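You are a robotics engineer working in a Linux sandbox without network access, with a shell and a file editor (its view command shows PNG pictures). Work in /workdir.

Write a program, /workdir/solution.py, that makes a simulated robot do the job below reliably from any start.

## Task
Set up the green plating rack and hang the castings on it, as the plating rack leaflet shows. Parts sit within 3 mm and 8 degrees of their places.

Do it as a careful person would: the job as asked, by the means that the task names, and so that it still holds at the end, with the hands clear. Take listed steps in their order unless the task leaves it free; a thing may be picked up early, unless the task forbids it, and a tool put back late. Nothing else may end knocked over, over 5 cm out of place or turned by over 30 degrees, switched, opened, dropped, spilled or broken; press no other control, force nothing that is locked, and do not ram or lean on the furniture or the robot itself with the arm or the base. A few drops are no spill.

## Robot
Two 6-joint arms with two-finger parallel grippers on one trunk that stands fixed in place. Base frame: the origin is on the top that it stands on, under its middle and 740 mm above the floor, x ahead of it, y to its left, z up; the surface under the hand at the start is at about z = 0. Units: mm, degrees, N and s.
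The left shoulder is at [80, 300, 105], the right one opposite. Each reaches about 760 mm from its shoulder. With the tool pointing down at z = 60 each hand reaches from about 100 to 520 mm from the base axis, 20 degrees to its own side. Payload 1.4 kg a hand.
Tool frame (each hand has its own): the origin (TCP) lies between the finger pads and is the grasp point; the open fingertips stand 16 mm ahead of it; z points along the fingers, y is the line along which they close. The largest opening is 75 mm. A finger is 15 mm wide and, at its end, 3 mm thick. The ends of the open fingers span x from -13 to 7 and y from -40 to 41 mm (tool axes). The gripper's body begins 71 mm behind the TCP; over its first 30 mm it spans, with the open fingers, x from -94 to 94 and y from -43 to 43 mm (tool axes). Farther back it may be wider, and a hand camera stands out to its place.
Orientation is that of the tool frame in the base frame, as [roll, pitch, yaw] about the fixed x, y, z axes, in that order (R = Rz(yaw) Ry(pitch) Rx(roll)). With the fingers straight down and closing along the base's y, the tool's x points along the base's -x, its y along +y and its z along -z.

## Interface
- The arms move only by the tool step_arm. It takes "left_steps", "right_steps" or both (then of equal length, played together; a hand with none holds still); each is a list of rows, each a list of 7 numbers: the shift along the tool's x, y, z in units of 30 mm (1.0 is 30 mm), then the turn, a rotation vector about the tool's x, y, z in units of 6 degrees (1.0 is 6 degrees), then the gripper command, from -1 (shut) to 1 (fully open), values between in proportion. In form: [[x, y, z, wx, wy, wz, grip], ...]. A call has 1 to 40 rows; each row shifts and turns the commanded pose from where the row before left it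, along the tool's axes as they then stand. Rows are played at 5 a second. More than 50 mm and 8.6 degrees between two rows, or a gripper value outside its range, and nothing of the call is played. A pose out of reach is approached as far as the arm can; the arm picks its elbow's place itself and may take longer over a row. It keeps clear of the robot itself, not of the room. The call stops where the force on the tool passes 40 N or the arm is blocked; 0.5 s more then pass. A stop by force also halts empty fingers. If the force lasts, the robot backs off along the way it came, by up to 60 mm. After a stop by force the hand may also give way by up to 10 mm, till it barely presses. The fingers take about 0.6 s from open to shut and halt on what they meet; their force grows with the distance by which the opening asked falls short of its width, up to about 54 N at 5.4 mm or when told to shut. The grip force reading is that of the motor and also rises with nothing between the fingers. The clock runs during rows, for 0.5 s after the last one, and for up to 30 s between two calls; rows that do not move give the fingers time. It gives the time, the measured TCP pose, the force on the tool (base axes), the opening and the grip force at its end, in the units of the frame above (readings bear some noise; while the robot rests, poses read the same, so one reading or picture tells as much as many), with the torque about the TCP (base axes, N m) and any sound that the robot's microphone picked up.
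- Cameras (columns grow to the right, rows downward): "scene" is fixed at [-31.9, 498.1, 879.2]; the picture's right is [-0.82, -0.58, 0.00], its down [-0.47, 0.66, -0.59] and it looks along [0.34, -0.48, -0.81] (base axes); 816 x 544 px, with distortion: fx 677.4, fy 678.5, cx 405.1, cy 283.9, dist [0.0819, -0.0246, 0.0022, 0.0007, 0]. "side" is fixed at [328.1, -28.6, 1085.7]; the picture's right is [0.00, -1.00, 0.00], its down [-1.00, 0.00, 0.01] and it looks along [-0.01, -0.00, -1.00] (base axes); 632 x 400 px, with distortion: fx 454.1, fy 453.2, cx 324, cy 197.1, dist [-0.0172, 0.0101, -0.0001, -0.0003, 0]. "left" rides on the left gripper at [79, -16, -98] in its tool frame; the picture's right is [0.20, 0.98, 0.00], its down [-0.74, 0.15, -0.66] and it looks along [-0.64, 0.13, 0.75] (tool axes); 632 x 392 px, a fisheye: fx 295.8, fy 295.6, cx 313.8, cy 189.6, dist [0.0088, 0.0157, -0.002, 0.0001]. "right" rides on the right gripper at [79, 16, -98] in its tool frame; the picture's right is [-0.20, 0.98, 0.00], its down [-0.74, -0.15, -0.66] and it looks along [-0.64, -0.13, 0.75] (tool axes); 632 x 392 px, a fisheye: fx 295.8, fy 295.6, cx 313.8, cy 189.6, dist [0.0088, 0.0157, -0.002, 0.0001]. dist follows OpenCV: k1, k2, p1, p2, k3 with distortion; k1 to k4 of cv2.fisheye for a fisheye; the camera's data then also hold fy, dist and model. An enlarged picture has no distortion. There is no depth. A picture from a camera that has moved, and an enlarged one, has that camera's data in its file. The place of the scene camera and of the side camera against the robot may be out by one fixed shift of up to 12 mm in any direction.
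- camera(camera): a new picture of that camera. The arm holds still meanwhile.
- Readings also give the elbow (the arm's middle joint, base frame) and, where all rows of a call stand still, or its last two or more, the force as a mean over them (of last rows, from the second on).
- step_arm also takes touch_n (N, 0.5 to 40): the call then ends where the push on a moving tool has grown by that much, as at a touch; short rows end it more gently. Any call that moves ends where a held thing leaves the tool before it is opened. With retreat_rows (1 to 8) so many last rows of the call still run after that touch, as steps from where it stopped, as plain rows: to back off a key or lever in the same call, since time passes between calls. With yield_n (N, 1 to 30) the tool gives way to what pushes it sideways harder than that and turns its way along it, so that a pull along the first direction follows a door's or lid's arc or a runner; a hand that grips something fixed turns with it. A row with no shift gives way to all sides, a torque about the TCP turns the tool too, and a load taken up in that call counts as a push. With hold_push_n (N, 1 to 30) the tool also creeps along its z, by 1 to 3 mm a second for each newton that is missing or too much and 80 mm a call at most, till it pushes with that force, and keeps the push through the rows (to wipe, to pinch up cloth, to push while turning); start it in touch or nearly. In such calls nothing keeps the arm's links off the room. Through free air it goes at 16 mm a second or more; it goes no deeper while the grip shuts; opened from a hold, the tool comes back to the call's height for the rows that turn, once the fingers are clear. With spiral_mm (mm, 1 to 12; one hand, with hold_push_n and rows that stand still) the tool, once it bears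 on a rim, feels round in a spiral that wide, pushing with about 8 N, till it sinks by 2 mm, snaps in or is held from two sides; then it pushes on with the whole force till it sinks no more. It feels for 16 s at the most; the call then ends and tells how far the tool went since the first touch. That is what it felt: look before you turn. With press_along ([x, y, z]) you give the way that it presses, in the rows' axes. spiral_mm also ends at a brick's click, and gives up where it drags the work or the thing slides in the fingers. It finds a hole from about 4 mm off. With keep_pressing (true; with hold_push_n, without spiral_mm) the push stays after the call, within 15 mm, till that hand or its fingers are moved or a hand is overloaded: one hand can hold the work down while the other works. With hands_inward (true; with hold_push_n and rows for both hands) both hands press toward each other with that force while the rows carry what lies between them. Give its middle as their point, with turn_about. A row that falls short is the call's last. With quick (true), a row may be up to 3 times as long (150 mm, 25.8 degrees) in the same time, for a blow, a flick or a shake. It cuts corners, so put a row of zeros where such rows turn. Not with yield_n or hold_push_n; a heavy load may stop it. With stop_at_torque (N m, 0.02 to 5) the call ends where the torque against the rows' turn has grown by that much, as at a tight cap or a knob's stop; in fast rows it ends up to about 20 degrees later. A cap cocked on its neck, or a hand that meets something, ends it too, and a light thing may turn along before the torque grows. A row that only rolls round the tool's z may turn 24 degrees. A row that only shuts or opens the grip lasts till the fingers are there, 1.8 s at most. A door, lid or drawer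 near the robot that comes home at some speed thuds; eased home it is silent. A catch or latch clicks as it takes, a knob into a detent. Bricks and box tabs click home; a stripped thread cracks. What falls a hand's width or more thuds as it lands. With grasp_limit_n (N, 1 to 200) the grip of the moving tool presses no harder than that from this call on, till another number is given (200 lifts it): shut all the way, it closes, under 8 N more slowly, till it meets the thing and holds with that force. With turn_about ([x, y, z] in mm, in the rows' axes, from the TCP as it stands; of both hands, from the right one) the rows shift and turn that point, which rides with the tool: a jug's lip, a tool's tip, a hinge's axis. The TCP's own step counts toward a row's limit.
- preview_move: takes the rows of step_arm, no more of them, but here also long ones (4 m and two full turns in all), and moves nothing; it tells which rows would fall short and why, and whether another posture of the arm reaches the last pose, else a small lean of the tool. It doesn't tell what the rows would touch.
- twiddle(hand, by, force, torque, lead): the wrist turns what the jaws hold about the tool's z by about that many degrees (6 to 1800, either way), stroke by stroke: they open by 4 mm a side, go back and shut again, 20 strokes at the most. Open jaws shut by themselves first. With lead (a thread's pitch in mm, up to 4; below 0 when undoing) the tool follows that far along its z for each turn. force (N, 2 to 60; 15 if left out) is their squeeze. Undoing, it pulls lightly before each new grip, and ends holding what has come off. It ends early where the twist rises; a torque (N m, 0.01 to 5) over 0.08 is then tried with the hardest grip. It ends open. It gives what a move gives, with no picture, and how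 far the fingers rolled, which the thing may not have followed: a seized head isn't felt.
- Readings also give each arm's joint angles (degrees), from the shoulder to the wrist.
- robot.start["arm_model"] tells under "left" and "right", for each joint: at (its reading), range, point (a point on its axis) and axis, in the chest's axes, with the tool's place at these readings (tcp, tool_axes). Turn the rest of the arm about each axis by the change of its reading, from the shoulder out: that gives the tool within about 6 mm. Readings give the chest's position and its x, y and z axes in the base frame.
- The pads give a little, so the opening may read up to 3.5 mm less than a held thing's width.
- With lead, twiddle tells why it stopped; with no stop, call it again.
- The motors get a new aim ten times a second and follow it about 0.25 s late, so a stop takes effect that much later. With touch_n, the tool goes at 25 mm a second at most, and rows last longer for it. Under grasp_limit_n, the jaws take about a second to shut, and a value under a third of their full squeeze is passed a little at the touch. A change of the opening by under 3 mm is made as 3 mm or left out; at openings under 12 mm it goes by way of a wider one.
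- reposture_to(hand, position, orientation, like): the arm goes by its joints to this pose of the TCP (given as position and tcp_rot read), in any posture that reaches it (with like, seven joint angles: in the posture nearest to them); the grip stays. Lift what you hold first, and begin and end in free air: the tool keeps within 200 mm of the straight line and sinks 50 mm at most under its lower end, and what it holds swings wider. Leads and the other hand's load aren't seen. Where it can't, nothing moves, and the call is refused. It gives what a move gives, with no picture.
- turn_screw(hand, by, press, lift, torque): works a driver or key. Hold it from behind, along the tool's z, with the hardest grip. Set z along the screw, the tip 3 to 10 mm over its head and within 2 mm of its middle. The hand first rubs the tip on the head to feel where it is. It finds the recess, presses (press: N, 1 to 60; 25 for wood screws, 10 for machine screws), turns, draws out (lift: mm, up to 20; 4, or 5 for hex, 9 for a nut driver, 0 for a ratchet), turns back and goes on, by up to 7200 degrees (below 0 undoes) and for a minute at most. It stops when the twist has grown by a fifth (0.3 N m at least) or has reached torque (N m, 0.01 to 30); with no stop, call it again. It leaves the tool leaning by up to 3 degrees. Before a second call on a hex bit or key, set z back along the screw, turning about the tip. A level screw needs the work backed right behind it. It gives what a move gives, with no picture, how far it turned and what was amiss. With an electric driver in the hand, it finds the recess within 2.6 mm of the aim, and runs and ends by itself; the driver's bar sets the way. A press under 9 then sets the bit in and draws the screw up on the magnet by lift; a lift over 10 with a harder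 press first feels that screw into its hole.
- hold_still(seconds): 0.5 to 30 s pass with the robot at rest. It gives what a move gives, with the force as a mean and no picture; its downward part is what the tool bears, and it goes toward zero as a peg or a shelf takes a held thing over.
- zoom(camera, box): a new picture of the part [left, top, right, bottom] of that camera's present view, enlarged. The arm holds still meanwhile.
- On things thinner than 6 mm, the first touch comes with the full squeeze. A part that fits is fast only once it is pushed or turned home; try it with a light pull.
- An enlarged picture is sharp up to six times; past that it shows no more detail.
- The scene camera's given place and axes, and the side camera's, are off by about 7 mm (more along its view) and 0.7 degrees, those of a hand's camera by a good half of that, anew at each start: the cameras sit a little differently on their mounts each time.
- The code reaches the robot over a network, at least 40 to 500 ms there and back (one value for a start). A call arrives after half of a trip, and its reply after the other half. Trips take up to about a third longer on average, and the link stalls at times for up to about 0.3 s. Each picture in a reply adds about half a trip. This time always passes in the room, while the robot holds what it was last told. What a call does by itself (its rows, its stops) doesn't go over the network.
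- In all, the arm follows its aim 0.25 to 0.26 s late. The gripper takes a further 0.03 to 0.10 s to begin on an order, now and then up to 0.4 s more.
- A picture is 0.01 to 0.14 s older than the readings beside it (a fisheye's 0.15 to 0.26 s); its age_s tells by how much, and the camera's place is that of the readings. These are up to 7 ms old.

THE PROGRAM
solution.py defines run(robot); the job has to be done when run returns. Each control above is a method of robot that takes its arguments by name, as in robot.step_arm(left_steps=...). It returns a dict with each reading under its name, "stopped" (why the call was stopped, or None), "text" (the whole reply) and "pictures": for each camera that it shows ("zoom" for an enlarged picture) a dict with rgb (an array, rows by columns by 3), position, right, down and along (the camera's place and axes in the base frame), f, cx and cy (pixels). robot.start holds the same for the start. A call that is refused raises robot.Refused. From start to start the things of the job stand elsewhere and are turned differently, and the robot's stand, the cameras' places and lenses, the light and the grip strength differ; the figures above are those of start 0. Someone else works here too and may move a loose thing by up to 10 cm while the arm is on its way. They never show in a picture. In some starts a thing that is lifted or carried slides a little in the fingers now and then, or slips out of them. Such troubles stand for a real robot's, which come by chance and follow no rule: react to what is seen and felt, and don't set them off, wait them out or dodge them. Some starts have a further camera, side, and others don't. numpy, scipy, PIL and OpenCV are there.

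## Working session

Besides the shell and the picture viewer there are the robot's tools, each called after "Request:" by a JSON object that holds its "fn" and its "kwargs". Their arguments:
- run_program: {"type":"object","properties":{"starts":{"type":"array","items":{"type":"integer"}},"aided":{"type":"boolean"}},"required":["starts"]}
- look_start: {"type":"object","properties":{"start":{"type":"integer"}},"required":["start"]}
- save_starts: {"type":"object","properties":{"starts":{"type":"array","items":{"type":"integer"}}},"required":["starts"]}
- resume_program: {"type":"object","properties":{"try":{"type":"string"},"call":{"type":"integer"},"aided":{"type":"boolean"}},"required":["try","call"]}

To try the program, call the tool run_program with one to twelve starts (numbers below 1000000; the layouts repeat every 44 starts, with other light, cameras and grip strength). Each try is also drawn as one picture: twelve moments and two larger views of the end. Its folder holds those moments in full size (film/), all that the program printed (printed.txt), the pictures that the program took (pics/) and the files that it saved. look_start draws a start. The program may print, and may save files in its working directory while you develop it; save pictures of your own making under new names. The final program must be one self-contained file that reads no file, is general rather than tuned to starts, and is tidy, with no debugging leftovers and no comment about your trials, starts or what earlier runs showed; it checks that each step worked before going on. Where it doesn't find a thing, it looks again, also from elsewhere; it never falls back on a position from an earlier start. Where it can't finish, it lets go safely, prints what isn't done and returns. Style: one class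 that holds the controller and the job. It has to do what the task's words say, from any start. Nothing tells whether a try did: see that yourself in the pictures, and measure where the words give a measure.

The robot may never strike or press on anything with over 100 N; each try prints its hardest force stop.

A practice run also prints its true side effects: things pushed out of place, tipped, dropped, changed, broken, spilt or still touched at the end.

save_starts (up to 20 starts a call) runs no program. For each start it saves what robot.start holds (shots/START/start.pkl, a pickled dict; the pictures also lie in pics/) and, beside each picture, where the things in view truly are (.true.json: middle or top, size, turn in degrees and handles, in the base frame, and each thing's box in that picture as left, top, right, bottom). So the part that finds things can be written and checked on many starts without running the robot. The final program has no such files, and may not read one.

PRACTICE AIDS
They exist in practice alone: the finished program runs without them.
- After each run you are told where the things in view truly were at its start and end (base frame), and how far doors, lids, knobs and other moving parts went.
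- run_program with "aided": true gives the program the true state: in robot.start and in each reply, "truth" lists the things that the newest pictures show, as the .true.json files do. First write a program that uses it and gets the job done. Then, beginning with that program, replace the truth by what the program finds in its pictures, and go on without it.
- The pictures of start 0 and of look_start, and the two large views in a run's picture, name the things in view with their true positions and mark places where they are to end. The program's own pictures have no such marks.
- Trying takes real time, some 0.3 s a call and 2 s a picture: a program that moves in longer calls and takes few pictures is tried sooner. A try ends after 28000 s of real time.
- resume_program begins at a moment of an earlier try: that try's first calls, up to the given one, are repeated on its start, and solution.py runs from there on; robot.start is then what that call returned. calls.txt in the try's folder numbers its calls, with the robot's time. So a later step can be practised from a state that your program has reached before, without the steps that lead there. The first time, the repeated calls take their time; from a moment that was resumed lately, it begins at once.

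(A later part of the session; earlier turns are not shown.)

View /workdir/m.png

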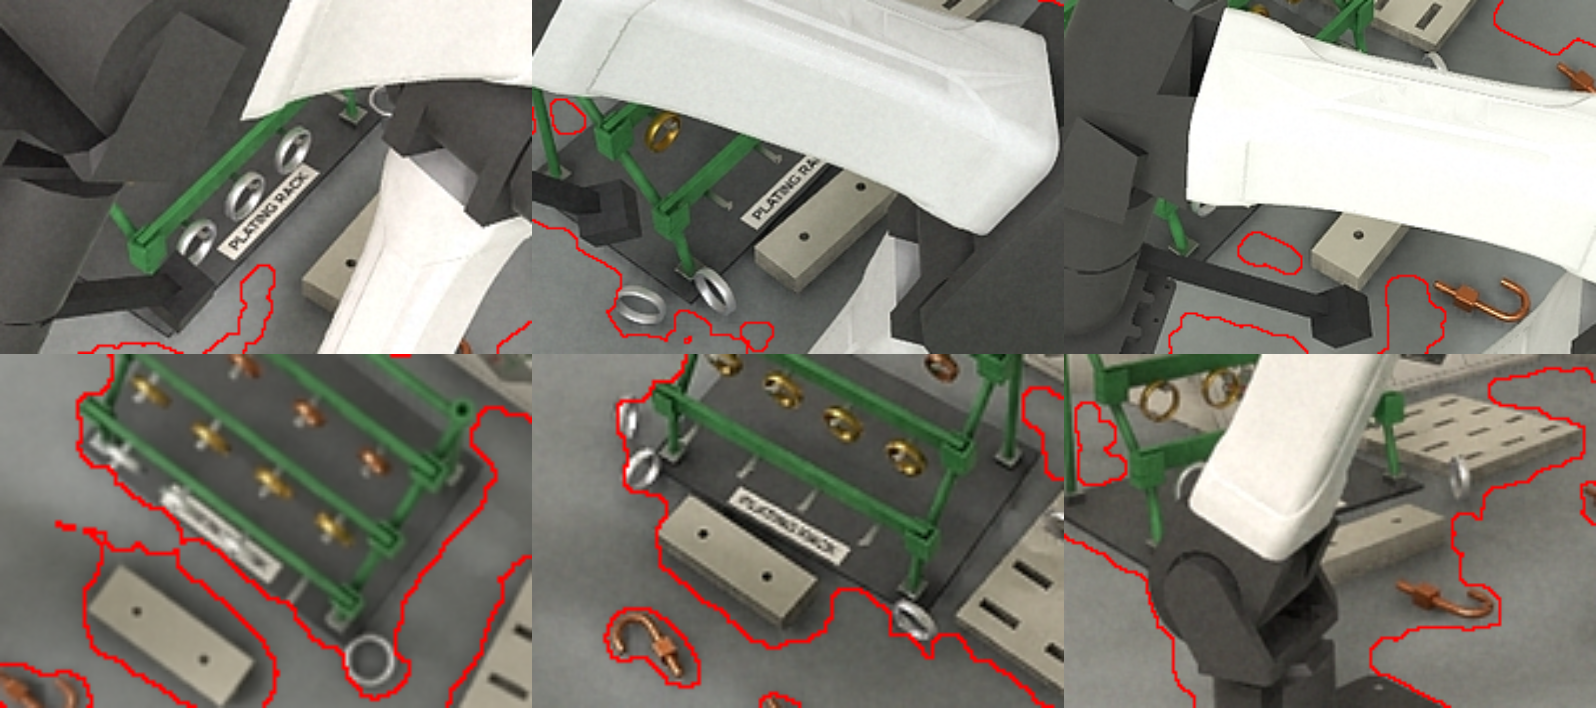

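```bash
cd /workdir && cat > a11.py <<'E'
from v import *
def contrast(view,shape,pose,hidden):
    body=paint(view,shape.hulls,pose);around=grown(body,7)-grown(body,2);free=hidden==0
    a,b=(body>0)&free,(around>0)&free
    if a.sum()<10 or b.sum()<10: return 0,0
    s=tint(view,'silver');c=-tint(view,'copper')
    return np.percentile(s[a],70)-np.percentile(s[b],70),np.median(c[a])-np.median(c[b])
for r in sys.argv[1:]:
    D=load(r);rows={};seen=set()
    for n,f in enumerate(D['fits']):
        if f['who']=='find_tray' and f['kind']=='large hoop' and f['score']>.3 and f['count']>40:
            f,v,h,sh=fitview(D,n);rows.setdefault((f['v'],v.name),[]).append('%d:%.0f %.2f %.2f %.3f'%(n,f['pose'][0,3],f['score'],*contrast(v,sh,f['pose'],h)))
    for k,v in rows.items():
        key=(k[1],len(v))
        if key not in seen: print(r,k[1],' | '.join(v).replace('0.','.'))
        seen.add(key)
E
python3 a11.py 23.0 23.2 25.3 25.4 25.5 25.7
```

```text
23.0 scene 22:322 .72 .18 .042 | 23:362 .74 .25 .042 | 24:402 .77 .23 .041 | 25:441 .90 .17 .038
23.2 scene 22:282 .81 .18 .037 | 23:322 .70 .26 .038 | 24:362 .75 .24 .038 | 25:402 .74 .15 .037
25.3 side 42:254 .81 .17 .035 | 43:294 .82 .26 .039 | 44:334 .82 .21 .036 | 45:374 .78 .19 .039
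25.4 side 37:251 .84 .17 .034 | 38:290 .68 .23 .035 | 39:329 .88 .23 .040 | 40:369 .81 .23 .041
25.4 scene 148:370 .76 .28 .010
25.4 side 164:251 .93 .16 .033 | 165:290 .72 .22 .035 | 166:330 .86 .24 .040
25.4 side 561:250 .70 -.45 .000
25.5 side 44:312 .76 .15 .036 | 45:352 .79 .15 .035 | 46:392 .77 .11 .030 | 47:432 .72 .14 .027
25.5 scene 65:433 .64 .08 .025
25.5 side 79:313 .31 -.07 .015 | 80:353 .33 -.05 .010 | 82:433 .31 -.01 .004
25.5 left 99:364 .34 .14 .025
25.5 left 103:323 .31 .04 .015 | 104:364 .38 .15 .030
25.5 right 108:352 .73 .10 .021
25.5 side 150:353 .31 -.05 .015
25.5 right 173:350 .76 .15 .020 | 174:390 .73 .12 .022
25.7 scene 27:304 .73 .20 .040 | 28:344 .75 .27 .042 | 29:384 .71 .26 .044 | 30:424 .68 .08 .032
25.7 scene 91:304 .72 .20 .039 | 92:344 .72 .28 .044 | 93:383 .78 .26 .041
25.7 side 105:367 .31 .02 .000
25.7 right 131:421 .74 .19 -.022
25.7 left 215:430 .79 .31 .027
```

```bash
cd /workdir && for d in runs/01[0-9]* runs/02[1-5]*; do [ -f $d/log.txt ] && echo -n "$(basename $d | sed 's/_start/./'): $(grep 'find_tray tray' $d/log.txt | head -2 | sed -E 's/.*v[0-9]+(.)(.)[a-z]* sc ([0-9.]+) n([0-9]+).*/\1\2 \3 \4/' | tr '\n' ',') "; done; echo; grep 'find_tray tray' runs/025_start5/log.txt | sed -E 's/.*v[0-9]+(.)(.)[a-z]* sc ([0-9.]+) n([0-9]+)/\1\2 \3 \4/; s/ +/ /g' | sed -n '7,26p' | tr '\n' ';'; echo;  ./w.sh 25.5 248 310 120 | grep -v "rack green"
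```

```text
014.0: sc 0.99 196, 015.0: sc 0.99 194, 016.0:  017.0: sc 0.99 195, 018.0: sc 0.99 196, 018.2: sc 1.00 208, 019.0: sc 0.99 199,sc 1.00 200, 019.2: sc 1.00 208,sc 0.99 142, 019.3: sc 0.94 110,si 1.00 214, 019.4: si 1.00 211,sc 0.00 0, 021.0: sc 0.99 197,sc 0.99 191, 021.2: sc 1.00 208,sc 1.00 204, 021.3: sc 0.95 111,si 1.00 214, 021.4: si 1.00 211,sc 0.86 102, 021.5: sc 0.96 121,si 0.98 126, 021.7: sc 0.99 174,sc 1.00 155, 022.0:  022.2:  022.3:  022.4:  022.5:  022.7:  023.0: sc 0.99 196, 023.2: sc 1.00 208,sc 1.00 208, 024.3: sc 0.92 108,si 1.00 214, 024.4: si 1.00 211, 024.5: sc 0.93 120,si 0.87 142, 024.7: sc 0.99 163,sc 0.99 158, 025.3: sc 0.94 108,si 1.00 214, 025.4: si 1.00 211,sc 0.88 102, 025.5: sc 0.96 118,si 0.99 135, 025.7: sc 0.99 164,sc 1.00 149, 
le 0.78 123 [ 384.3 -156.9 -0.2 0.5];le 0.78 124 [ 384.9 -156. -0.3 0.6];ri 0.90 181 [ 372.7 -131.8 -0.8 0.4];sc 0.93 120 [ 373.6 -134.1 -0.3 0.5];si 0.87 141 [ 372.7 -112.6 -0.3 0.3];sc 0.99 111 [ 373.8 -134. -0.4 0.5];si 1.00 47 [ 374. -130.4 -0.7 -0.4];le 0.91 113 [ 378.1 -133.1 -0.7 1.3];le 0.96 113 [ 377.7 -133. -0.6 1.3];ri 0.86 186 [ 371. -131.1 -1.4 1. ];sc 0.92 119 [ 373.6 -134.1 -0.3 0.5];si 0.87 143 [ 372.6 -112.7 -0.3 0.4];sc 0.99 113 [ 373.8 -134.2 -0.4 0.5];si 1.00 49 [ 373.8 -130.7 -0.7 -0.1];le 0.96 118 [ 380.7 -139.3 -1.2 1.5];le 0.90 119 [ 381.1 -139.9 -1.7 1.5];ri 0.85 184 [ 373.1 -128.6 -1.6 0.8];sc 0.89 114 [ 373.7 -134. -0.2 0.4];si 0.99 135 [ 372.8 -132.6 -0.2 0.7];sc 0.90 111 [ 373.7 -134. -0.2 0.4];
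[248] TOUCH 1.1 [-3.9 -4 1.2 .6 -1.3 -.8] F [.7, .1, 3.3]
[249] grip 20.0 20.5 
[250] plan bar
[250] -> right [310 279 12.] grasp [0 -33 12 -101 101 42.] via False 11.6
[250] pick right bar 
[250] travel left
[251] travel right
[253] fit#248 part cbar .73 n267 [311.3 279.9 14.3 -60.]
[253] is [318.0, 283.0, 9.0, -152.0, 0]
[255] fit#249 part cbar .77 n331 [313.7 282.6 14.6 -60.]
[255] is [318.0, 283.0, 9.0, -152.0, 0]
[256] settle 0 [.1 1.4 -.9 -.2 0 .1] -> [.1 1.4 -.9 -.2 0 .1] F [-2.5, -7.1, .1]
[257] grip 0 5.3 
[259] fit#250 held cbar .97 n263 [-.32 3.1 -1.5 -.41 .01 -.41]
[259] seat_part right bar
[259] travel right
[260] travel left
[262] fit#252 held cbar .76 n208 [.15 -.73 .15 -.05 -.17 -.21]
[263] BLOCKED [-.4 -1.7 -11.1 -1.5 .7 -.1] TRUE [-1.2 3.6 16.9 0 2.] F [6.0, 4.7, 1.8]
[264] travel right
[266] fit#254 held cbar .88 n194 [-.07 1.81 -.36 .24 -.34 .42]
[267] BLOCKED [0 -2.8 -10.2 -1.5 .6 -.2] TRUE [-2.1 .6 18.9 0 2.] F [5.9, 3.6, 2.0]
[268] travel right
[270] fit#256 held cbar .86 n189 [.05 .34 -.01 .05 -.1 .03]
[273] fit#259 held cbar .85 n174 [-.19 -.06 -.13 -.12 -.05 .1]
[273] fit#260 refit cbar .87 n209 [-.43 -1.2 .39 .11 -.4 -.04]
[273] seen True [-2.8 .3 22.6] TRUE [-2.1 -.4 22.9 0 2.]
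[274] BLOCKED [-1.6 -4.2 -6.5 -1.2 .8 -.3] TRUE [-1.1 .6 17.9 0 3.] F [1.5, 2.2, 1.3]
[275] travel right
[277] fit#262 held cbar .83 n185 [.15 .36 -.14 -.22 -.12 .04]
[280] fit#265 held cbar .74 n175 [.17 .89 -.2 .11 .02 .07]
[280] fit#266 refit cbar .87 n210 [-.35 -1.64 .51 .03 -.25 -.09]
[280] seen True [-1.2 2.1 22.8] TRUE [-1.2 2.6 22.9 0 3.]
[287] settle 6 [-1.9 -.8 -2.6 -.5 .5 .] -> [-1 -1.4 -.9 -.5 0 -.1] F [.3, .5, -.9]
[291] settle 3 [0 -2.1 -4.2 -.5 .5 -.1] -> [-1.1 -1.6 -5 -.4 .4 .1] F [-5.9, -3.7, -5.1]
[291] BLOCKED [-1 -1.6 -4.5 -.4 .4 .1] TRUE [-.2 2.7 10.9 0 3.] F [-5.9, -3.7, -5.1]
[292] travel right
[294] fit#268 held cbar .74 n204 [.24 .17 -.04 -.14 -.14 -.1]
[297] fit#271 held cbar .72 n184 [.07 1.43 -.42 .11 -.06 .19]
[297] fit#272 refit cbar .86 n214 [-.29 -1.64 .57 .06 -.11 -.06]
[297] seen True [-.6 2 23.8] TRUE [-.2 2.7 23.9 0 3.]
[301] settle 3 [-1.7 -1.8 -3.7 -.5 .4 -.] -> [.1 -1.3 -1.1 -.7 -.1 -.2] F [-.2, -.8, 1.0]
[304] settle 2 [.4 -1.4 -3.7 -.5 -.1 -.2] -> [-.5 -1.2 -4 -.5 .1 -.1] F [-1.6, -.7, -2.7]
[304] BLOCKED [-.5 -1.2 -3.5 -.5 .1 -.1] TRUE [.8 3.7 11.9 0 3.] F [-1.6, -.7, -2.7]
[305] !! seat_part the bar does not go into its seat
[305] PRINT the bar does not go into its seat
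[305] recover
[305] set_down right
[305] travel right
[305] travel left
[308] settle 0 [-.2 -3.2 -2.4 -.5 .1 -.2] -> [-.2 -3.2 -2.4 -.5 .1 -.2] F [-.1, -1.2, 1.9]
[309] TOUCH 5.2 [-4.2 .2 -3.1 0 -.5 -.1] F [.2, .1, 2.2]
[309] before [-.5 -1.2 -3.5 -.5 .1 -.1] TRUE [.8 3.7 11.9 0 3.]
[310] grip 20.0 20.1 TRUE [-46.2 1.1 -50.1 0 .]
```

```bash
cd /workdir && cat > a12.py <<'E'
from v import *
D=load(sys.argv[1]);j=job(D);a,b=map(int,sys.argv[3:5]);name=sys.argv[2];arm=j.arms[name=='right']
M=[m for m in D['mv'] if m[0]=='drive' and m[1]==name]
P=lambda q:chain(arm.side,q)[-1][:3,3]
print(len(M),arm.lag.round(2))
for i,(_,_,q0,a0,path,aim,q,pace,free) in list(enumerate(M))[a:b:int(sys.argv[5]) if sys.argv[5:] else 1]:
    w=np.sign(path[-1]-(path[-2] if len(path)>1 else q0))
    print(i,int(free),q.round().astype(int),''.join('-0+'[int(x)+1] for x in w),'aim-q',(aim-q).round(1),'miss',(P(q)-P(path[-1])).round())
E
python3 a12.py 25.5 right 20 75 2 | sed -E 's/ +/ /g; s/([ \[-])0\./\1./g'
```

```text
236 [ .4 .08 .54 .63 .58 .33 . .13 .05 .26 .7 . . -.03 -.04 -.04 -.16 -. 1.67 1.07 -2.58]
20 1 [72 61 43 44 31 33] -+---- aim-q [-.5 1.6 -1.1 -.8 -.6 -.2] miss [-1. 1. .]
22 1 [ 38 33 48 72 -32 -42] 0+0000 aim-q [-.5 .9 -.1 -.9 -1.3 -.4] miss [-2. -1. -5.]
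24 0 [ 37 31 51 69 -33 -43] +-++++ aim-q [ .2 -1.2 -.6 .6 .3 .5] miss [-2. -2. -8.]
26 1 [ 36 31 55 65 -36 -42] --+--+ aim-q [-.5 -1.6 .1 -1.5 -1.6 .6] miss [-1. -3. -9.]
28 1 [ 37 31 50 70 -34 -42] +----+ aim-q [ .4 -1.8 -1.1 -1.5 -1.3 .5] miss [-1. -1. -3.]
30 1 [ 36 31 55 64 -36 -41] +++--+ aim-q [-.4 -.2 .1 -1.8 -1.5 .4] miss [-2. -4. -5.]
32 1 [ 37 32 49 71 -34 -42] -+---+ aim-q [-.1 1.1 -1.6 -.6 -1.5 .5] miss [-2. -2. -6.]
34 1 [ 36 31 55 64 -37 -41] +-+--+ aim-q [-.1 -1.7 .2 -1.2 -1.4 .4] miss [-2. -1. -3.]
36 1 [ 36 31 55 64 -36 -41] +-+-+- aim-q [ . -1.8 .6 -1.6 .5 -. ] miss [ . -3. -4.]
38 1 [ 36 31 55 64 -37 -41] +-++-- aim-q [-. -.3 -.6 -.1 -1.5 . ] miss [ . -1. -2.]
40 1 [ 36 31 55 64 -37 -41] ++---- aim-q [-.1 -.2 -1.2 -1.3 -1.2 -.1] miss [-1. -1. -1.]
42 0 [ 36 30 58 61 -37 -41] ++---+ aim-q [-.2 -.4 -1.2 -1.5 -1.3 .5] miss [-. -1. -3.]
44 0 [ 36 30 59 61 -37 -42] ++-+-+ aim-q [-.1 1.2 -1.8 1. -1.2 .2] miss [-1. -1. -3.]
46 1 [ 37 32 50 71 -34 -42] -+-+-+ aim-q [ . 1.3 -2.3 .5 -1.2 .5] miss [-4. -3. -6.]
48 1 [ 36 31 55 64 -37 -41] +-+--+ aim-q [-.1 -1.2 -.6 -.8 -1.4 .5] miss [-2. -2. -4.]
50 1 [ 36 31 53 64 -37 -41] -+-++- aim-q [-.1 1.5 -1.1 .7 -.1 -. ] miss [-1. . 3.]
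52 0 [ 36 30 59 61 -37 -41] --+--- aim-q [-.5 -1.1 -.4 -.7 -1.5 -. ] miss [ . -2. -3.]
54 0 [ 36 30 58 61 -37 -41] ++-++- aim-q [-.1 -. -2. 1.2 -.2 . ] miss [ . -1. -3.]
56 1 [ 74 36 82 21 -11 -10] +++-++ aim-q [ .3 1. .3 -1.8 .3 .5] miss [-1. -4. -5.]
58 0 [ 74 38 86 14 -11 -10] -++-+- aim-q [-.1 1.5 .3 -.8 -.9 -.5] miss [-1. 1. 2.]
60 1 [ 0 -25 110 80 0 0] --+++- aim-q [-.2 -.2 .5 .7 .9 . ] miss [ . -2. -.]
62 1 [ 75 39 80 23 -8 -11] -++--- aim-q [ .1 1.5 .4 -.6 .4 . ] miss [. 2. 2.]
64 1 [ 75 40 80 23 -7 -11] +--+++ aim-q [ .3 -. -.4 .5 .8 -.1] miss [-1. -2. -1.]
66 0 [ 75 38 73 32 -8 -11] +--+-+ aim-q [-.2 -2.2 -1.4 .1 -.1 -.1] miss [-. -4. -7.]
68 1 [ 37 34 47 71 -33 -43] --+--+ aim-q [-.4 -1.6 -.1 -1.3 -1.3 .4] miss [ 1. -3. -6.]
70 1 [ 38 35 47 72 -32 -43] +-+--- aim-q [ .4 -1.6 -.1 -1.4 -.1 -.1] miss [-1. -2. -5.]
72 1 [ 38 35 46 72 -31 -43] -+-++- aim-q [-. -.2 -.3 -.5 .4 -.4] miss [ . -1. -1.]
74 0 [ 37 34 51 69 -32 -43] +-+--+ aim-q [-.2 -1.5 -.1 -1.2 -1.5 -.2] miss [-1. -1. -3.]
```

```bash
cd /workdir && cat > a13.py <<'E'
from v import *
import re
VOL={'bar':1.,'ring':.04,'medium':.053,'large':.065,'hook':.165}
def seq(r,name):
    D=load(r);L=open(rundir(r)+'/log.txt').read().split('\n');kinds=[]
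    for l in L:
        m=re.search(r'\] pick (\w+) (\w+)',l)
        if m: cur=m.groups();hold=False
        if '  grip 0 ' in l: hold=True
        elif '  grip ' in l: hold=False
        if l.endswith('] travel '+name) and 'cur' in dir() and cur[0]==name and hold: kinds.append(cur[1])
    M=[m for m in D['mv'] if m[0]=='drive' and m[1]==name]
    if sum(m[7]==24 for m in M)!=len(kinds): print('mismatch',r,name,sum(m[7]==24 for m in M),len(kinds))
    out=[];k=None
    for m in M:
        if m[7]==24: k=kinds.pop(0) if kinds else None
        if m[7]==36: k=None
        out.append((m,k))
    return out
def run(S,side,g0,s0):
    x=np.r_[LAG_GUESS,g0];P=np.diag(np.square(np.r_[LAG_SIGMAS,s0]));arm=Bag(side=side);E=[]
    for (_,_,q0,a0,path,aim,q,pace,free),k in S:
        P[18:21,18:21]+=.15**2*np.eye(3)
        b=path[-2] if len(path)>1 else q0;way=np.sign(path[-1]-b);way=free*way*(way*(q-b)>.25)
        T,N=PlatingRackJob.lag_terms(arm,q,way);fr=chain(side,q);J=jacobian(fr,apply(fr[-1],[-35*(k=='bar'),0,12]))
        T=np.c_[T,np.diag(J[2]*VOL.get(k,0))];mv=way!=0
        if not mv.any(): continue
        s=(aim-q-T@x)[mv];T=T[mv];W=inv(T@P@T.T+N[mv][:,mv]);G=P@T.T@W
        if mv.sum()>4: E.append((k=='bar',norm(J[:3,mv]@s)))
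        x=x+G@s/max(1,np.sqrt(s@W@s/15));P-=G@T@P
    return x,P,np.array(E)
SS=[(r,n,seq(r,n)) for r in '23.0 23.2 24.3 24.4 25.3 25.4 25.5 25.7'.split() for n in ('left','right')]
for r,n,S in SS:
    x,P,E=run(S,1 if n=='left' else -1,np.zeros(6),[0,.2,.2,.5,.5,.5])
    if E[:,0].sum()>2: print(r,n,x[-5:].round(3).tolist(),np.sqrt(np.diag(P))[-5:].round(2))
for g,s in ((np.zeros(6),np.zeros(6)),):
    R=[run(S,1 if n=='left' else -1,g,s) for r,n,S in SS];E=np.vstack([e[2] for e in R]);print([np.sqrt(np.mean(E[E[:,0]==b,1]**2)).round(2) for b in (0,1)])
g=np.median([run(S,1,np.zeros(6),[0,.2,.2,.5,.5,.5])[0][-6:] for r,n,S in SS if n=='left'],0)
for s in (abs(g)*.3,0*g):
    R=[run(S,1 if n=='left' else -1,g,s) for r,n,S in SS];E=np.vstack([e[2] for e in R]);print(g.round(3).tolist(),[np.sqrt(np.mean(E[E[:,0]==b,1]**2)).round(2) for b in (0,1)])
X=np.array([e[0] for e in R]);print(X.mean(0)[:18].round(3).tolist());print(X.std(0)[:18].round(3).tolist())
E
python3 a13.py
```

```text
mismatch 24.4 left 4 59
23.0 left [0.037, -0.004, 0.33, 0.61, 0.057] [0.01 0.02 0.07 0.03 0.5 ]
23.2 left [0.02, 0.094, 0.057, 0.458, -0.076] [0.01 0.02 0.09 0.03 0.49]
24.3 left [0.034, 0.046, 0.367, 0.49, 0.08] [0.01 0.02 0.08 0.05 0.49]
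24.4 left [-0.002, 0.053, 0.264, 0.478, 0.024] [0.01 0.02 0.07 0.03 0.5 ]
25.3 left [0.013, 0.07, 0.131, 0.597, 0.053] [0.01 0.02 0.1  0.05 0.49]
25.4 left [0.023, 0.036, 0.419, 0.445, 0.193] [0.01 0.02 0.09 0.03 0.49]
25.5 left [0.009, 0.069, 0.416, 0.776, 0.016] [0.01 0.02 0.13 0.08 0.5 ]
25.5 right [0.071, 0.055, 0.334, 0.401, 0.355] [0.01 0.03 0.05 0.02 0.49]
25.7 left [0.04, 0.009, 1.189, 0.437, 0.726] [0.01 0.02 0.1  0.03 0.49]
[np.float64(2.61), np.float64(4.5)]
[0.0, 0.022, 0.049, 0.349, 0.484, 0.055] [np.float64(2.55), np.float64(2.02)]
[0.0, 0.022, 0.049, 0.349, 0.484, 0.055] [np.float64(2.56), np.float64(2.05)]
[0.381, 0.168, 0.43, 0.534, 0.63, 0.582, 0.0, 0.122, 0.072, 0.295, 0.352, 0.0, 0.0, -0.026, -0.028, -0.042, -0.064, -0.001]
[0.049, 0.058, 0.125, 0.086, 0.081, 0.078, 0.0, 0.01, 0.022, 0.057, 0.117, 0.0, 0.0, 0.009, 0.011, 0.04, 0.039, 0.001]
```

```bash
cd /workdir && ./w.sh 25.5 404 430 140 | grep -vE "rack green|identify|find_tray"; echo; ./w.sh 25.7 238 250 140| grep -vE "rack green|identify|find_tray"; python3 a12.py 25.5 left 70 110 | sed -E 's/ +/ /g; s/([ \[-])0\./\1./g' | head -24
```

```text
[404] grip 37.4 37.2 TRUE [-2.3 -.5 0 1 9.]
[405] inspect left ring
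[407] fit#352 at_rack ring .90 n147 [.78 1.79 -.69 0 0 .01]
[407] fit#353 refit ring .69 n70 [.4 .04 .27 0 -.01 .01]
[407] plan ring
[407] -> left [306 -248 12.] grasp [-7 0 8 0 135 .] via False 3.8
[407] pick left ring 
[407] travel right
[408] travel left
[410] fit#354 part ring .98 n138 [304.5 -250.7 21 114.6]
[410] is [291.0, -256.0, 12.0, -158.0, 0]
[412] fit#355 part ring .94 n155 [302.3 -251.4 22.2 114.7]
[412] is [291.0, -256.0, 12.0, -158.0, 0]
[416] settle 3 [2.5 -1.8 1.2 .1 .2 -.] -> [-3.4 -.7 -2.1 0 -.9 -.1] F [2.0, -6.8, .0]
[417] grip 0 22.4 
[418] text ['left : row 7 (row 7: the arm would meet the other arm; short by 7.0 mm and .0 degrees)']
[418] PRINT the left arm stopped: a row fell short
[418] recover
[420] set_down left
[420] travel right
[421] travel left
[423] settle 0 [.6 -.8 3.9 -.4 -.3 .2] -> [.6 -.8 3.9 -.4 -.3 .2] F [-.6, 1.0, 3.7]
[424] TOUCH 13.5 [-10.7 -.7 -8.4 0 -.7 -.1] F [.2, 1.7, 7.5]
[424] !! set_down something is in the way of the ring
[424] PRINT something is in the way of the ring
[425] set_down left
[425] travel left
[427] settle 0 [0 .1 1.5 0 -.1 -.] -> [0 .1 1.5 0 -.1 -.] F [1.3, -.2, 3.2]
[428] TOUCH 11.0 [-9.2 .1 -6.3 0 -.7 .] F [.1, .4, 3.8]
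[429] grip 37.4 37.2 
[430] survey
[430] travel left

[238] settle 1 [-.4 -.3 3.5 .1 -.2 -.2] -> [0 -.7 -.2 .5 .2 -.5] F [-2.1, 1.4, -1.0]
[238] before [0 -.7 -.2 .5 .2 -.5] TRUE [.1 -.1 1 -1 1.]
[239] grip 37.4 37.4 TRUE [0 .9 0 -1 7.]
[240] inspect left ring
[242] fit#188 at_rack ring .81 n148 [1.01 -1.19 -.63 0 -.01 .01]
[242] fit#189 refit ring .90 n84 [-.53 -.07 -.06 0 0 .02]
[242] plan ring
[242] -> left [289 -268 11.] grasp [-7 0 8 0 135 .] via False 3.7
[242] pick left ring 
[242] travel right
[243] travel left
[244] text ['left : row 21 (row 21: the arm would meet the other arm; short by 13.0 mm and 2.0 degrees)']
[244] !! travel the left arm stopped: a row fell short
[244] !! pick the left arm stopped: a row fell short
[244] PRINT the left arm stopped: a row fell short
[244] recover
[244] survey
[244] travel left
[246] text ['left : row 4 (row 4: the arm would meet the other arm; short by 7.0 mm and 1.0 degrees)']
[246] !! travel the left arm stopped: a row fell short
[246] !! survey the left arm stopped: a row fell short
[246] PRINT the left arm stopped: a row fell short
[246] recover
[246] survey
[246] travel left
[249] travel right
240 [ .31 .21 .26 .53 .5 .56 . .12 .09 .35 .51 . . -.02 -.03 -.03 -.05 -. -1.18 -1.72 .52]
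70 1 [ 8 -25 85 80 0 0] ++-+++ aim-q [ 1.5 .3 -1.1 1. 1.4 1.3] miss [ . . -1.]
71 1 [ -7 3 90 82 30 -49] -++++- aim-q [-. .3 .9 .6 .9 -.4] miss [-. . -2.]
72 1 [ 50 -25 85 80 0 0] 0++000 aim-q [ 1.2 .2 .7 -.2 .7 1.1] miss [ 1. 1. -1.]
73 1 [ 75 -25 110 80 0 0] 0++000 aim-q [.9 .5 .8 . .4 .3] miss [-. 2. .]
74 1 [ -7 3 90 81 30 -49] -+--+- aim-q [ . .4 -.7 -.3 1.2 -.3] miss [ 1. -. -2.]
75 1 [ 9 -25 110 80 0 0] +-+--+ aim-q [ .9 -.7 .9 -.9 -.3 1.5] miss [-1. 1. .]
76 1 [ -1 -9 105 55 34 17] -+--++ aim-q [ . .5 -1.1 -.3 1. 1. ] miss [ 1. -. -1.]
77 1 [ 75 -25 109 80 0 0] 0+0000 aim-q [.8 .8 .5 .2 .1 .3] miss [1. 3. 3.]
78 1 [-73 34 82 17 -6 -3] 0+--00 aim-q [-.4 .6 .2 -1.9 .3 .2] miss [ 2. 1. -1.]
79 1 [-74 36 83 13 -6 -4] -++--- aim-q [-.2 .8 1.6 -1.4 -.1 -.1] miss [-1. -. -1.]
80 1 [-74 37 84 11 -6 -4] +++--+ aim-q [-.1 .7 1.7 -1.5 -.1 -. ] miss [-2. -1. -1.]
81 1 [-74 37 84 11 -5 -4] +--+++ aim-q [-.1 -.7 .7 .2 .2 -. ] miss [-3. . -1.]
82 0 [-74 34 78 21 -5 -4] +--+-+ aim-q [-.2 -2.4 .3 -.2 -.2 -.2] miss [-1. -. 4.]
83 1 [-37 -21 117 42 -25 -25] +-++-- aim-q [ .4 -1.8 1.6 .5 -.7 -.3] miss [1. . .]
84 1 [-34 -17 115 39 -24 -23] ++--++ aim-q [ .5 -.2 -.2 -1.6 .7 1. ] miss [-1. 2. -2.]
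85 1 [-32 -14 113 37 -22 -21] ++--++ aim-q [ .4 . -.5 -1.4 .4 .8] miss [-1. 2. -3.]
86 1 [-32 -14 113 36 -22 -21] ------ aim-q [ .3 -.7 -.3 -1.2 -.5 -.4] miss [ 1. -. .]
87 0 [-32 -14 114 35 -22 -21] +-+-++ aim-q [ .5 -.7 1.2 -1.1 .6 .9] miss [-. 1. -1.]
88 0 [-32 -13 114 35 -22 -20] -+-+++ aim-q [ .3 -.4 -. -.3 .1 .9] miss [ 2. -. -1.]
89 0 [-32 -14 114 35 -22 -20] --+++- aim-q [ .2 -1.5 1.7 -.5 .1 .2] miss [. 1. 2.]
90 0 [-32 -14 115 35 -22 -21] -++--- aim-q [ .2 -.8 1.5 -1.5 .1 -.6] miss [-1. 1. 1.]
91 0 [-35 -17 112 41 -23 -23] ---+-- aim-q [ .1 -1.7 -.1 .4 -.2 -.2] miss [-1. -3. 1.]
92 1 [-69 45 63 24 -2 1] ++--++ aim-q [ .2 .6 .2 -1.7 .5 .9] miss [ 2. 1. -2.]
```

```bash
cd /workdir && cat > a14.py <<'E'
from v import *
for r in sys.argv[1:]:
    D=load(r);j=job(D);last={}
    for m in D['mv']:
        if m[0]!='drive': continue
        _,name,q0,a0,path,aim,q,pace,free=m
        if name in last and abs(last[name]-q0).max()>2:
            arm=j.arms[name=='right'];o=j.other(arm);qo=last[o.name]
            A=j.body_balls(arm,q0,chain(arm.side,q0)[-1],75,0);B=j.body_balls(o,qo,chain(o.side,qo)[-1],75,0);nh=len(hand_balls(1,75))
            A2=j.body_balls(arm,q0,j.tool_pose(arm,q0),40,0);B2=j.body_balls(o,qo,j.tool_pose(o,qo),75,0)
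            G=cdist(A[:,:3],B[:,:3])-A[:,3:]-B[:,3];a,b=np.unravel_index(G.argmin(),G.shape)
            print(r,name,q0.round(),qo.round(),'gap %.0f'%G.min(),'true-frame %.0f'%(cdist(A2[:,:3],B2[:,:3])-A2[:,3:]-B2[:,3]).min(),a-nh,A[a].round(),b-nh,B[b].round())
        last[name]=q
E
python3 a14.py 25.5 25.7 24.4 24.3; ./w.sh 25.5 835 860 140 | grep -vE "rack green|identify|find_tray"
```

```text
25.5 left [-69.  45.  65.  21.  -3.   0.] [ 10. -25.  85.  80.  -0.  -0.] gap 39 true-frame 47 21 [ 243. -179.  218.   50.] -220 [ 267. -224.  292.    1.]
25.5 left [-65.  49.  55.  27.  -3.   0.] [ 10. -25.  85.  79.   0.  -0.] gap 29 true-frame 28 21 [ 286. -176.  228.   50.] -220 [ 266. -222.  291.    1.]
25.5 left [  3. -28. 155.  27.  38.  59.] [ 30. -22. 124.  46. -20. -40.] gap 259 true-frame 270 -76 [219. 178. 120.   6.] -62 [220. -72. 226.   6.]
25.7 left [-65.  45.  61.  31.   6.   2.] [  7. -25.  85.  80.   0.  -0.] gap 46 true-frame 46 21 [ 275. -161.  228.   50.] -220 [ 270. -234.  292.    1.]
25.7 right [ 51.  -2. 135.  15.  -6. -11.] [ 28. -25. 123.  74.  26.  70.] gap 246 true-frame 248 -62 [223.  30. 113.   6.] -76 [234. 265. 217.   6.]
24.3 right [  7.  -9. 141.  18.   2.   8.] [  1. -26. 127.  60.  26.  39.] gap 399 true-frame 402 20 [ 279. -275.  214.   50.] -76 [264. 180. 222.   6.]
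[836] fit#724 part large hoop .94 n132 [426.4 -80.2 22.1 .6]
[836] is [422.0, -92.0, 23.0, -92.0, 0]
[837] settle 0 [-.9 -.6 -.7 .3 0 -.3] -> [-.9 -.6 -.7 .3 0 -.3] F [.7, -.8, 1.4]
[838] grip 0 6.1 
[839] set_down right
[839] travel right
[841] settle 0 [.4 -1.3 -1.6 -.3 -.2 .1] -> [.4 -1.3 -1.6 -.3 -.2 .1] F [1.3, -.5, .8]
[843] TOUCH 1.1 [-3.1 -1 2.3 .1 -.9 -.4] F [-1.1, .4, 4.7]
[844] grip 21.0 21.3 
[845] text ['the right forearm leant on something, up to 11 N']
[845] plan large hoop
[845] -> left [263 -77 19.] grasp [-7 0 8 0 135 .] via False 9.0
[845] pick left large hoop 
[845] travel right
[846] text ['the right forearm leant on something, up to 14 N']
[846] travel left
[848] fit#725 part large hoop .75 n157 [268.4 -69.2 26.7 -29.8]
[848] is [265.0, -74.0, 18.0, -121.0, 4]
[850] fit#726 part large hoop .73 n184 [267.4 -69.9 24.6 -29.8]
[850] is [265.0, -74.0, 18.0, -121.0, 4]
[854] settle 3 [-1.5 2 .8 -.1 0 .2] -> [-2 1.5 .7 0 -.1 -.1] F [1.0, 1.4, -.3]
[855] grip 0 35.0 
[856] seat_part left large hoop
[856] !! seat_part the large hoop does not go into its seat
[856] PRINT the large hoop does not go into its seat
[856] recover
[856] set_down left
[856] travel right
[857] travel left
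[859] settle 0 [-.4 -.1 -1.9 -.2 .3 .3] -> [-.4 -.1 -1.9 -.2 .3 .3] F [.8, -.1, .7]
[860] TOUCH 5.0 [-4 -1.3 -3.1 .3 -.2 -.2] F [-1.1, .9, 3.5]
```

```bash
cd /workdir && cat > a15.py <<'E'
from v import *
D=load('25.5');j=job(D);arm=j.arms[1];print([b.round() for b in arm.bumps],twist(j.rack.pose).round())
M=[m for m in D['mv'] if m[0]=='drive']
k=next(i for i,m in enumerate(M) if m[1]=='right' and abs(m[6]-arm.bumps[0]).max()<.01)
ql=[m[6] for m in M[:k] if m[1]=='left'][-1];print('left',ql.round())
for m in M[k-6:k+2]:
    q=m[6];B=j.body_balls(arm,q,j.tool_pose(arm,q),21,0);nh=len(hand_balls(1,21))
    print(m[1],q.round(),(m[5]-q).round(1),j.tool_pose(arm,q)[:3,3].round(),'rack hand %.0f links %.0f'%(gap_to(SHAPES['frame'],j.rack.pose,B[:nh],99),gap_to(SHAPES['frame'],j.rack.pose,B[nh:],99)),'mast %.0f'%(cdist(B[:,:3],MAST[:,:3])-B[:,3:]-MAST[:,3]).min(),'own %.0f'%j.body_gap(Bag(side=-1,bumps=[]),q))
print(chain(-1,arm.bumps[0])[:,:3,3].round());print(M[k+1][4].round())
E
python3 a15.py; sed -n 843,849p runs/025_start5/calls.txt; ls runs/025_start5/film | head -20
```

```text
[array([ 33., -35., 161.,   7., -20., -16.]), array([ 11., -25.,  85.,  80.,   0.,  -0.])] [364.  97.   0.   0.   0.   1.]
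left [  8. -25. 110.  80.   1.  -0.]
right [ 23.  28.  88.  55. -24. -64.] [ 0.3  1.8  0.3 -0.9 -1.   0.5] [426. -91.  48.] rack hand 8 links 75 mast 208 own 152
right [ 23.  26.  79.  65. -24. -64.] [ 0.2 -1.1 -1.2  0.3 -0.   0. ] [427. -92.  93.] rack hand 5 links 86 mast 208 own 152
right [ 36. -33. 154.  10. -17. -15.] [ 0.1  0.6  1.1 -2.7 -0.7  0.8] [ 249. -100.   71.] rack hand 77 links 99 mast 182 own 45
right [ 36. -29. 160.   1. -17. -15.] [ 0.6  1.5  0.7 -2.5  0.7  1. ] [ 248. -100.   44.] rack hand 72 links 99 mast 174 own 42
right [ 37. -28. 161.  -2. -17. -14.] [ 0.4  1.7  0.8 -2.5 -0.   0.8] [248. -99.  38.] rack hand 68 links 99 mast 171 own 37
right [ 36. -27. 161.  -4. -17. -14.] [ 0.2  1.8  1.2 -2.1 -0.   0.1] [252. -97.  37.] rack hand 65 links 99 mast 173 own 36
right [ 33. -35. 161.   7. -20. -16.] [-0.2 -1.3 -0.5 -0.9 -0.8 -0.2] [ 239. -119.   43.] rack hand 91 links 99 mast 178 own 33
right [ 11. -25.  85.  80.   0.  -0.] [-0.2 -0.2  0.2  0.1  0.7  0.9] [ 280. -252.  318.] rack hand 99 links 99 mast 208 own 74
[[  60. -300.  105.]
 [  77. -289.  105.]
 [ -49. -371.  322.]
 [ 146. -244.  225.]
 [ 191. -215.  174.]
 [ 191. -215.  174.]
 [ 241. -130.   33.]]
[[ 11. -25.  85.  80.   0.   0.]]
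843 1657.9 s step_arm
844 1659.3 s step_arm
845 1661.7 s step_arm
846 1667.0 s step_arm
847 1673.6 s step_arm
848 1673.7 s zoom
849 1677.9 s step_arm
00_0s.png
01_57s.png
02_127s.png
03_211s.png
04_334s.png
05_522s.png
06_725s.png
07_950s.png
08_1174s.png
09_1461s.png
10_1813s.png
11_2195s.png
```

```bash
cd /workdir && cat > a16.py <<'E'
from v import *
D=load('25.5');j=job(D);arm=j.arms[1];print(j.walls.round(2))
B=link_balls(chain(-1,arm.bumps[0]));print(B[7:14].round())
v=[v for v in j.overviews if v.name=='scene'][0];w=[v for v in j.overviews if v.name=='side'][0];ims=[]
for v in (v,w):
    im=v.rgb[...,::-1].copy()
    for b in B[8:13]:
        cv2.circle(im,project(v,b[:3]).astype(int),int(50*v.f/norm(b[:3]-v.pose[:3,3])),(0,0,255),1);cv2.circle(im,project(v,b[:3]*[1,1,0]).astype(int),3,(255,0,0),-1)
    ims.append(cv2.resize(im,(750,490)))
cv2.imwrite('m.png',np.hstack(ims))
E
python3 a16.py
```

```text
[[   0.6    -0.8  -706.4 ]
 [   0.45   -0.89 -649.35]
 [   0.06   -1.   -451.69]
 [   0.04   -1.   -443.58]
 [   0.04   -1.   -441.37]]
[[  -7. -344.  250.   50.]
 [ -28. -357.  286.   50.]
 [ -49. -371.  322.   50.]
 [ -49. -371.  322.   50.]
 [ -17. -350.  331.   50.]
 [  14. -330.  341.   50.]
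 [  14. -330.  341.   50.]]
```

View /workdir/m.png

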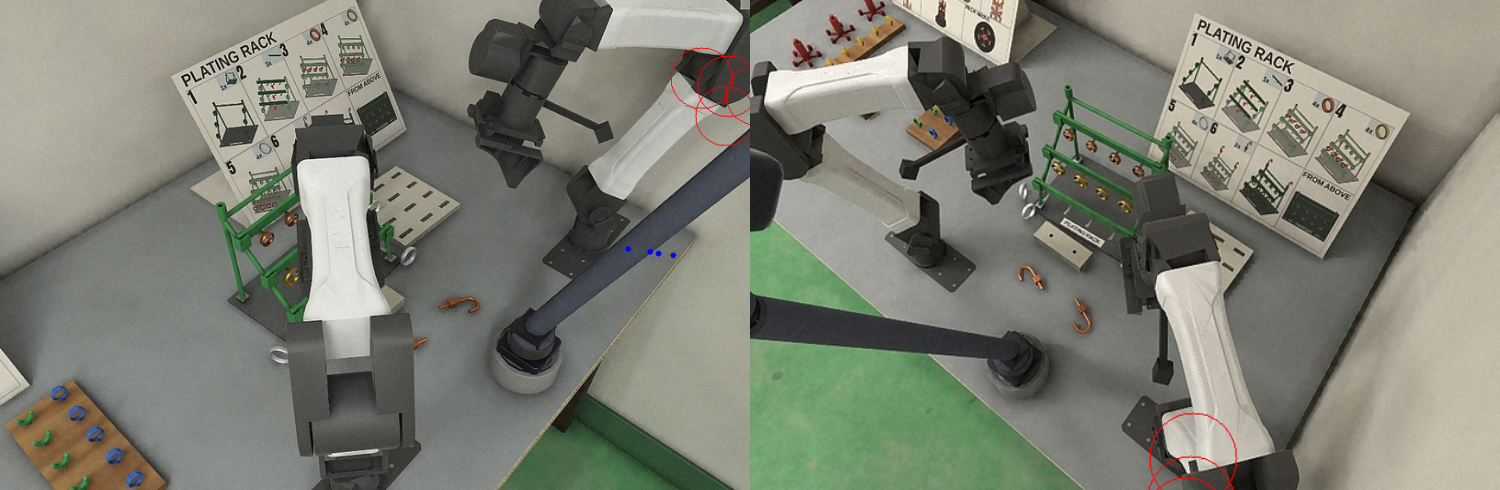

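```bash
cd /workdir && grep -lE "left the tool|has lost" runs/*/log.txt runs/*/printed.txt 2>/dev/null; ./w.sh 21.4 105 116 150 | grep -v "rack green"; ./w.sh 21.4 195 205 150 | grep -v "rack green"; ls runs | sed 's/_start/./' | tr '\n' ' '; for r in 23.0 23.2 24.3 24.4 24.5 24.7 25.3 25.4 25.5 25.7; do echo -n "$r: "; ./lg.sh $r | grep -E "fit#[0-9]+ held" | sed -E 's/fit#[0-9]+ held //' | awk -F'[][]' '{split($4,a," "); if (a[1]^2+a[2]^2+a[3]^2>20 || a[4]^2+a[5]^2+a[6]^2>25) printf "%s;", $0}' | cut -c1-420; echo; done
```

```text
runs/021_start4/log.txt
runs/022_start4/log.txt
[107] fit#115 identify ring .88 n93 [207.2 -31.5 11.9 30.5]
[107] fit#116 identify hook .13 n152 [213 -40.7 6.4 -148.7]
[107] plan bar
[107] -> left [281 440 9.] grasp [0 62 13 120 120 -15.] via False 7.8
[107] pick left bar 
[107] travel left
[109] fit#117 part bar .57 n227 [276.4 445 8.5 85.6]
[109] fit#118 refit prongs .67 n99 [-.42 -.91 -1.53 .42 .12 .13]
[109] is [280.0, 427.0, 9.0, -4.0, 0]
[111] fit#119 part bar .53 n173 [276.3 444.8 6.7 85.7]
[111] is [280.0, 427.0, 9.0, -4.0, 0]
[112] settle 0 [-1.2 -.6 -1 -.1 -.1 -.1] -> [-1.2 -.6 -1 -.1 -.1 -.1] F [1.0, -.1, 2.2]
[113] grip 0 5.3 
[114] text ['stopped in row 10 (left hand): the held thing left the tool']
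[114] PRINT the left arm stopped: stopped in row 10 (left hand): the held thing left the tool
[114] recover
[116] grip 20.0 20.0 
[195] fit#215 held bar .98 n58 [.22 -.04 -.91 .22 0 .12]
[195] seat_part left bar
[195] travel right
[196] travel left
[198] fit#217 held bar .00 n53 [0 0 0 0 0 .]
[198] fit#218 held bar .00 n50 [0 0 0 0 0 .]
[198] fit#219 held bar .00 n54 [0 0 0 0 0 .]
[198] fit#220 held bar .08 n50 [-.01 -.1 1.19 -1.71 .01 .04]
[198] fit#221 held bar .00 n57 [0 0 0 0 0 .]
[199] !! RACK MOVED [329.0, 104.0, 108.0] -91.0 0
[201] fit#224 held bar .00 n50 [0 0 0 0 0 .]
[201] fit#225 held bar .00 n46 [0 0 0 0 0 .]
[201] fit#226 held bar .00 n53 [0 0 0 0 0 .]
[201] fit#227 held bar .08 n52 [-.01 -.1 1.33 -1.79 .01 .04]
[201] fit#228 held bar .00 n54 [0 0 0 0 0 .]
[201] seen False [-5.5 94 20.7] TRUE [-11.5 135.4 -9.1 4 63.]
[203] settle 2 [-5.5 98.8 -7.4 23.4 -2.5 4.5] -> [-3.7 96.1 -6.2 23.7 -2 2.9] F [-2.8, 23.9, 8.7]
[204] text ['stopped in row 11 (left hand): the held thing left the tool']
[204] !! seat_part the left arm stopped: stopped in row 11 (left hand): the held thing left the tool
[204] PRINT the left arm stopped: stopped in row 11 (left hand): the held thing left the tool
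[204] recover
002.0 003.0 004.0 005.0 006.0 007.44 008.44 009.44 010.44 013.0 014.0 015.0 016.0 017.0 018.0 018.2 019.0 019.2 019.3 019.4 020.0 021.0 021.2 021.3 021.4 021.5 021.7 022.0 022.2 022.3 022.4 022.5 022.7 023.0 023.2 024.3 024.4 024.5 024.7 025.3 025.4 025.5 025.7 23.0: [239] ring .61 n96 [-1.31 -.39 1.9 -1.07 12.25 -.26];[239] ring .69 n103 [-.12 -.12 .18 -.57 -4.19 4.3];[239] ring .34 n80 [-1.11 -.33 .96 -.09 10.78 1.5];[239] ring .60 n96 [-1.44 -.27 -.56 -.47 -11.7 3.6];[239] ring .51 n79 [-3.31 .69 -.76 1.16 -11.26 .55];[239] ring .18 n82 [-5.89 .07 -.05 -.02 -.54 -.12];[356] large hoop .53 n184 [.69 1.32 9.24 .01 0 .];

23.2: 
24.3: [434] medium hoop .68 n123 [-1.27 .03 .61 -.13 8.06 -1.26];

24.4: 
24.5: [119] cbar .50 n148 [.05 -2.23 -2.2 11.86 .04 -.14];[119] cbar .46 n145 [-.21 -3.74 -.5 -13.27 .05 .28];[119] cbar .33 n165 [.53 2.27 4.68 11.85 -.07 -.18];[119] cbar .21 n166 [.5 2 4.45 13.99 -.03 .01];[119] cbar .11 n279 [.33 -.19 -4.64 -3.22 .14 -.17];[119] cbar .05 n277 [0 1.16 -4.39 -7.86 .11 .03];[165] cbar .52 n88 [.12 -1.03 -7.29 -9.48 -.05 .73];[165] cbar .63 n107 [.19 -1.1 12.05 10.2 .06 -.08];[165] cbar .5

24.7: [114] cbar .40 n93 [.28 -.24 -2.06 7.56 .06 -.52];[114] cbar .29 n241 [-.19 .65 -5.74 3.05 -.07 -.42];[114] cbar .54 n61 [-.01 -5.7 1.77 .24 .05 .14];[114] cbar .32 n112 [-.14 -.18 5.1 -2.48 .04 -.11];[114] cbar .66 n65 [-.19 -4.9 2.85 -3.22 .04 .12];[114] cbar .17 n220 [-.28 -.79 -8.91 7.45 -.07 -.09];[114] cbar .18 n214 [-.56 -.32 3.2 -6.79 .05 -.3];[114] cbar .09 n171 [.7 .06 10.18 -11.37 0 .6];[229] medium hoop .

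25.3: 
25.4: [91] cbar .78 n82 [.11 1.12 4.51 -4.02 -.03 -.13];

25.5: [244] cbar .74 n27 [-.84 -3.23 -14.25 -7.03 .05 .27];

25.7: 
```

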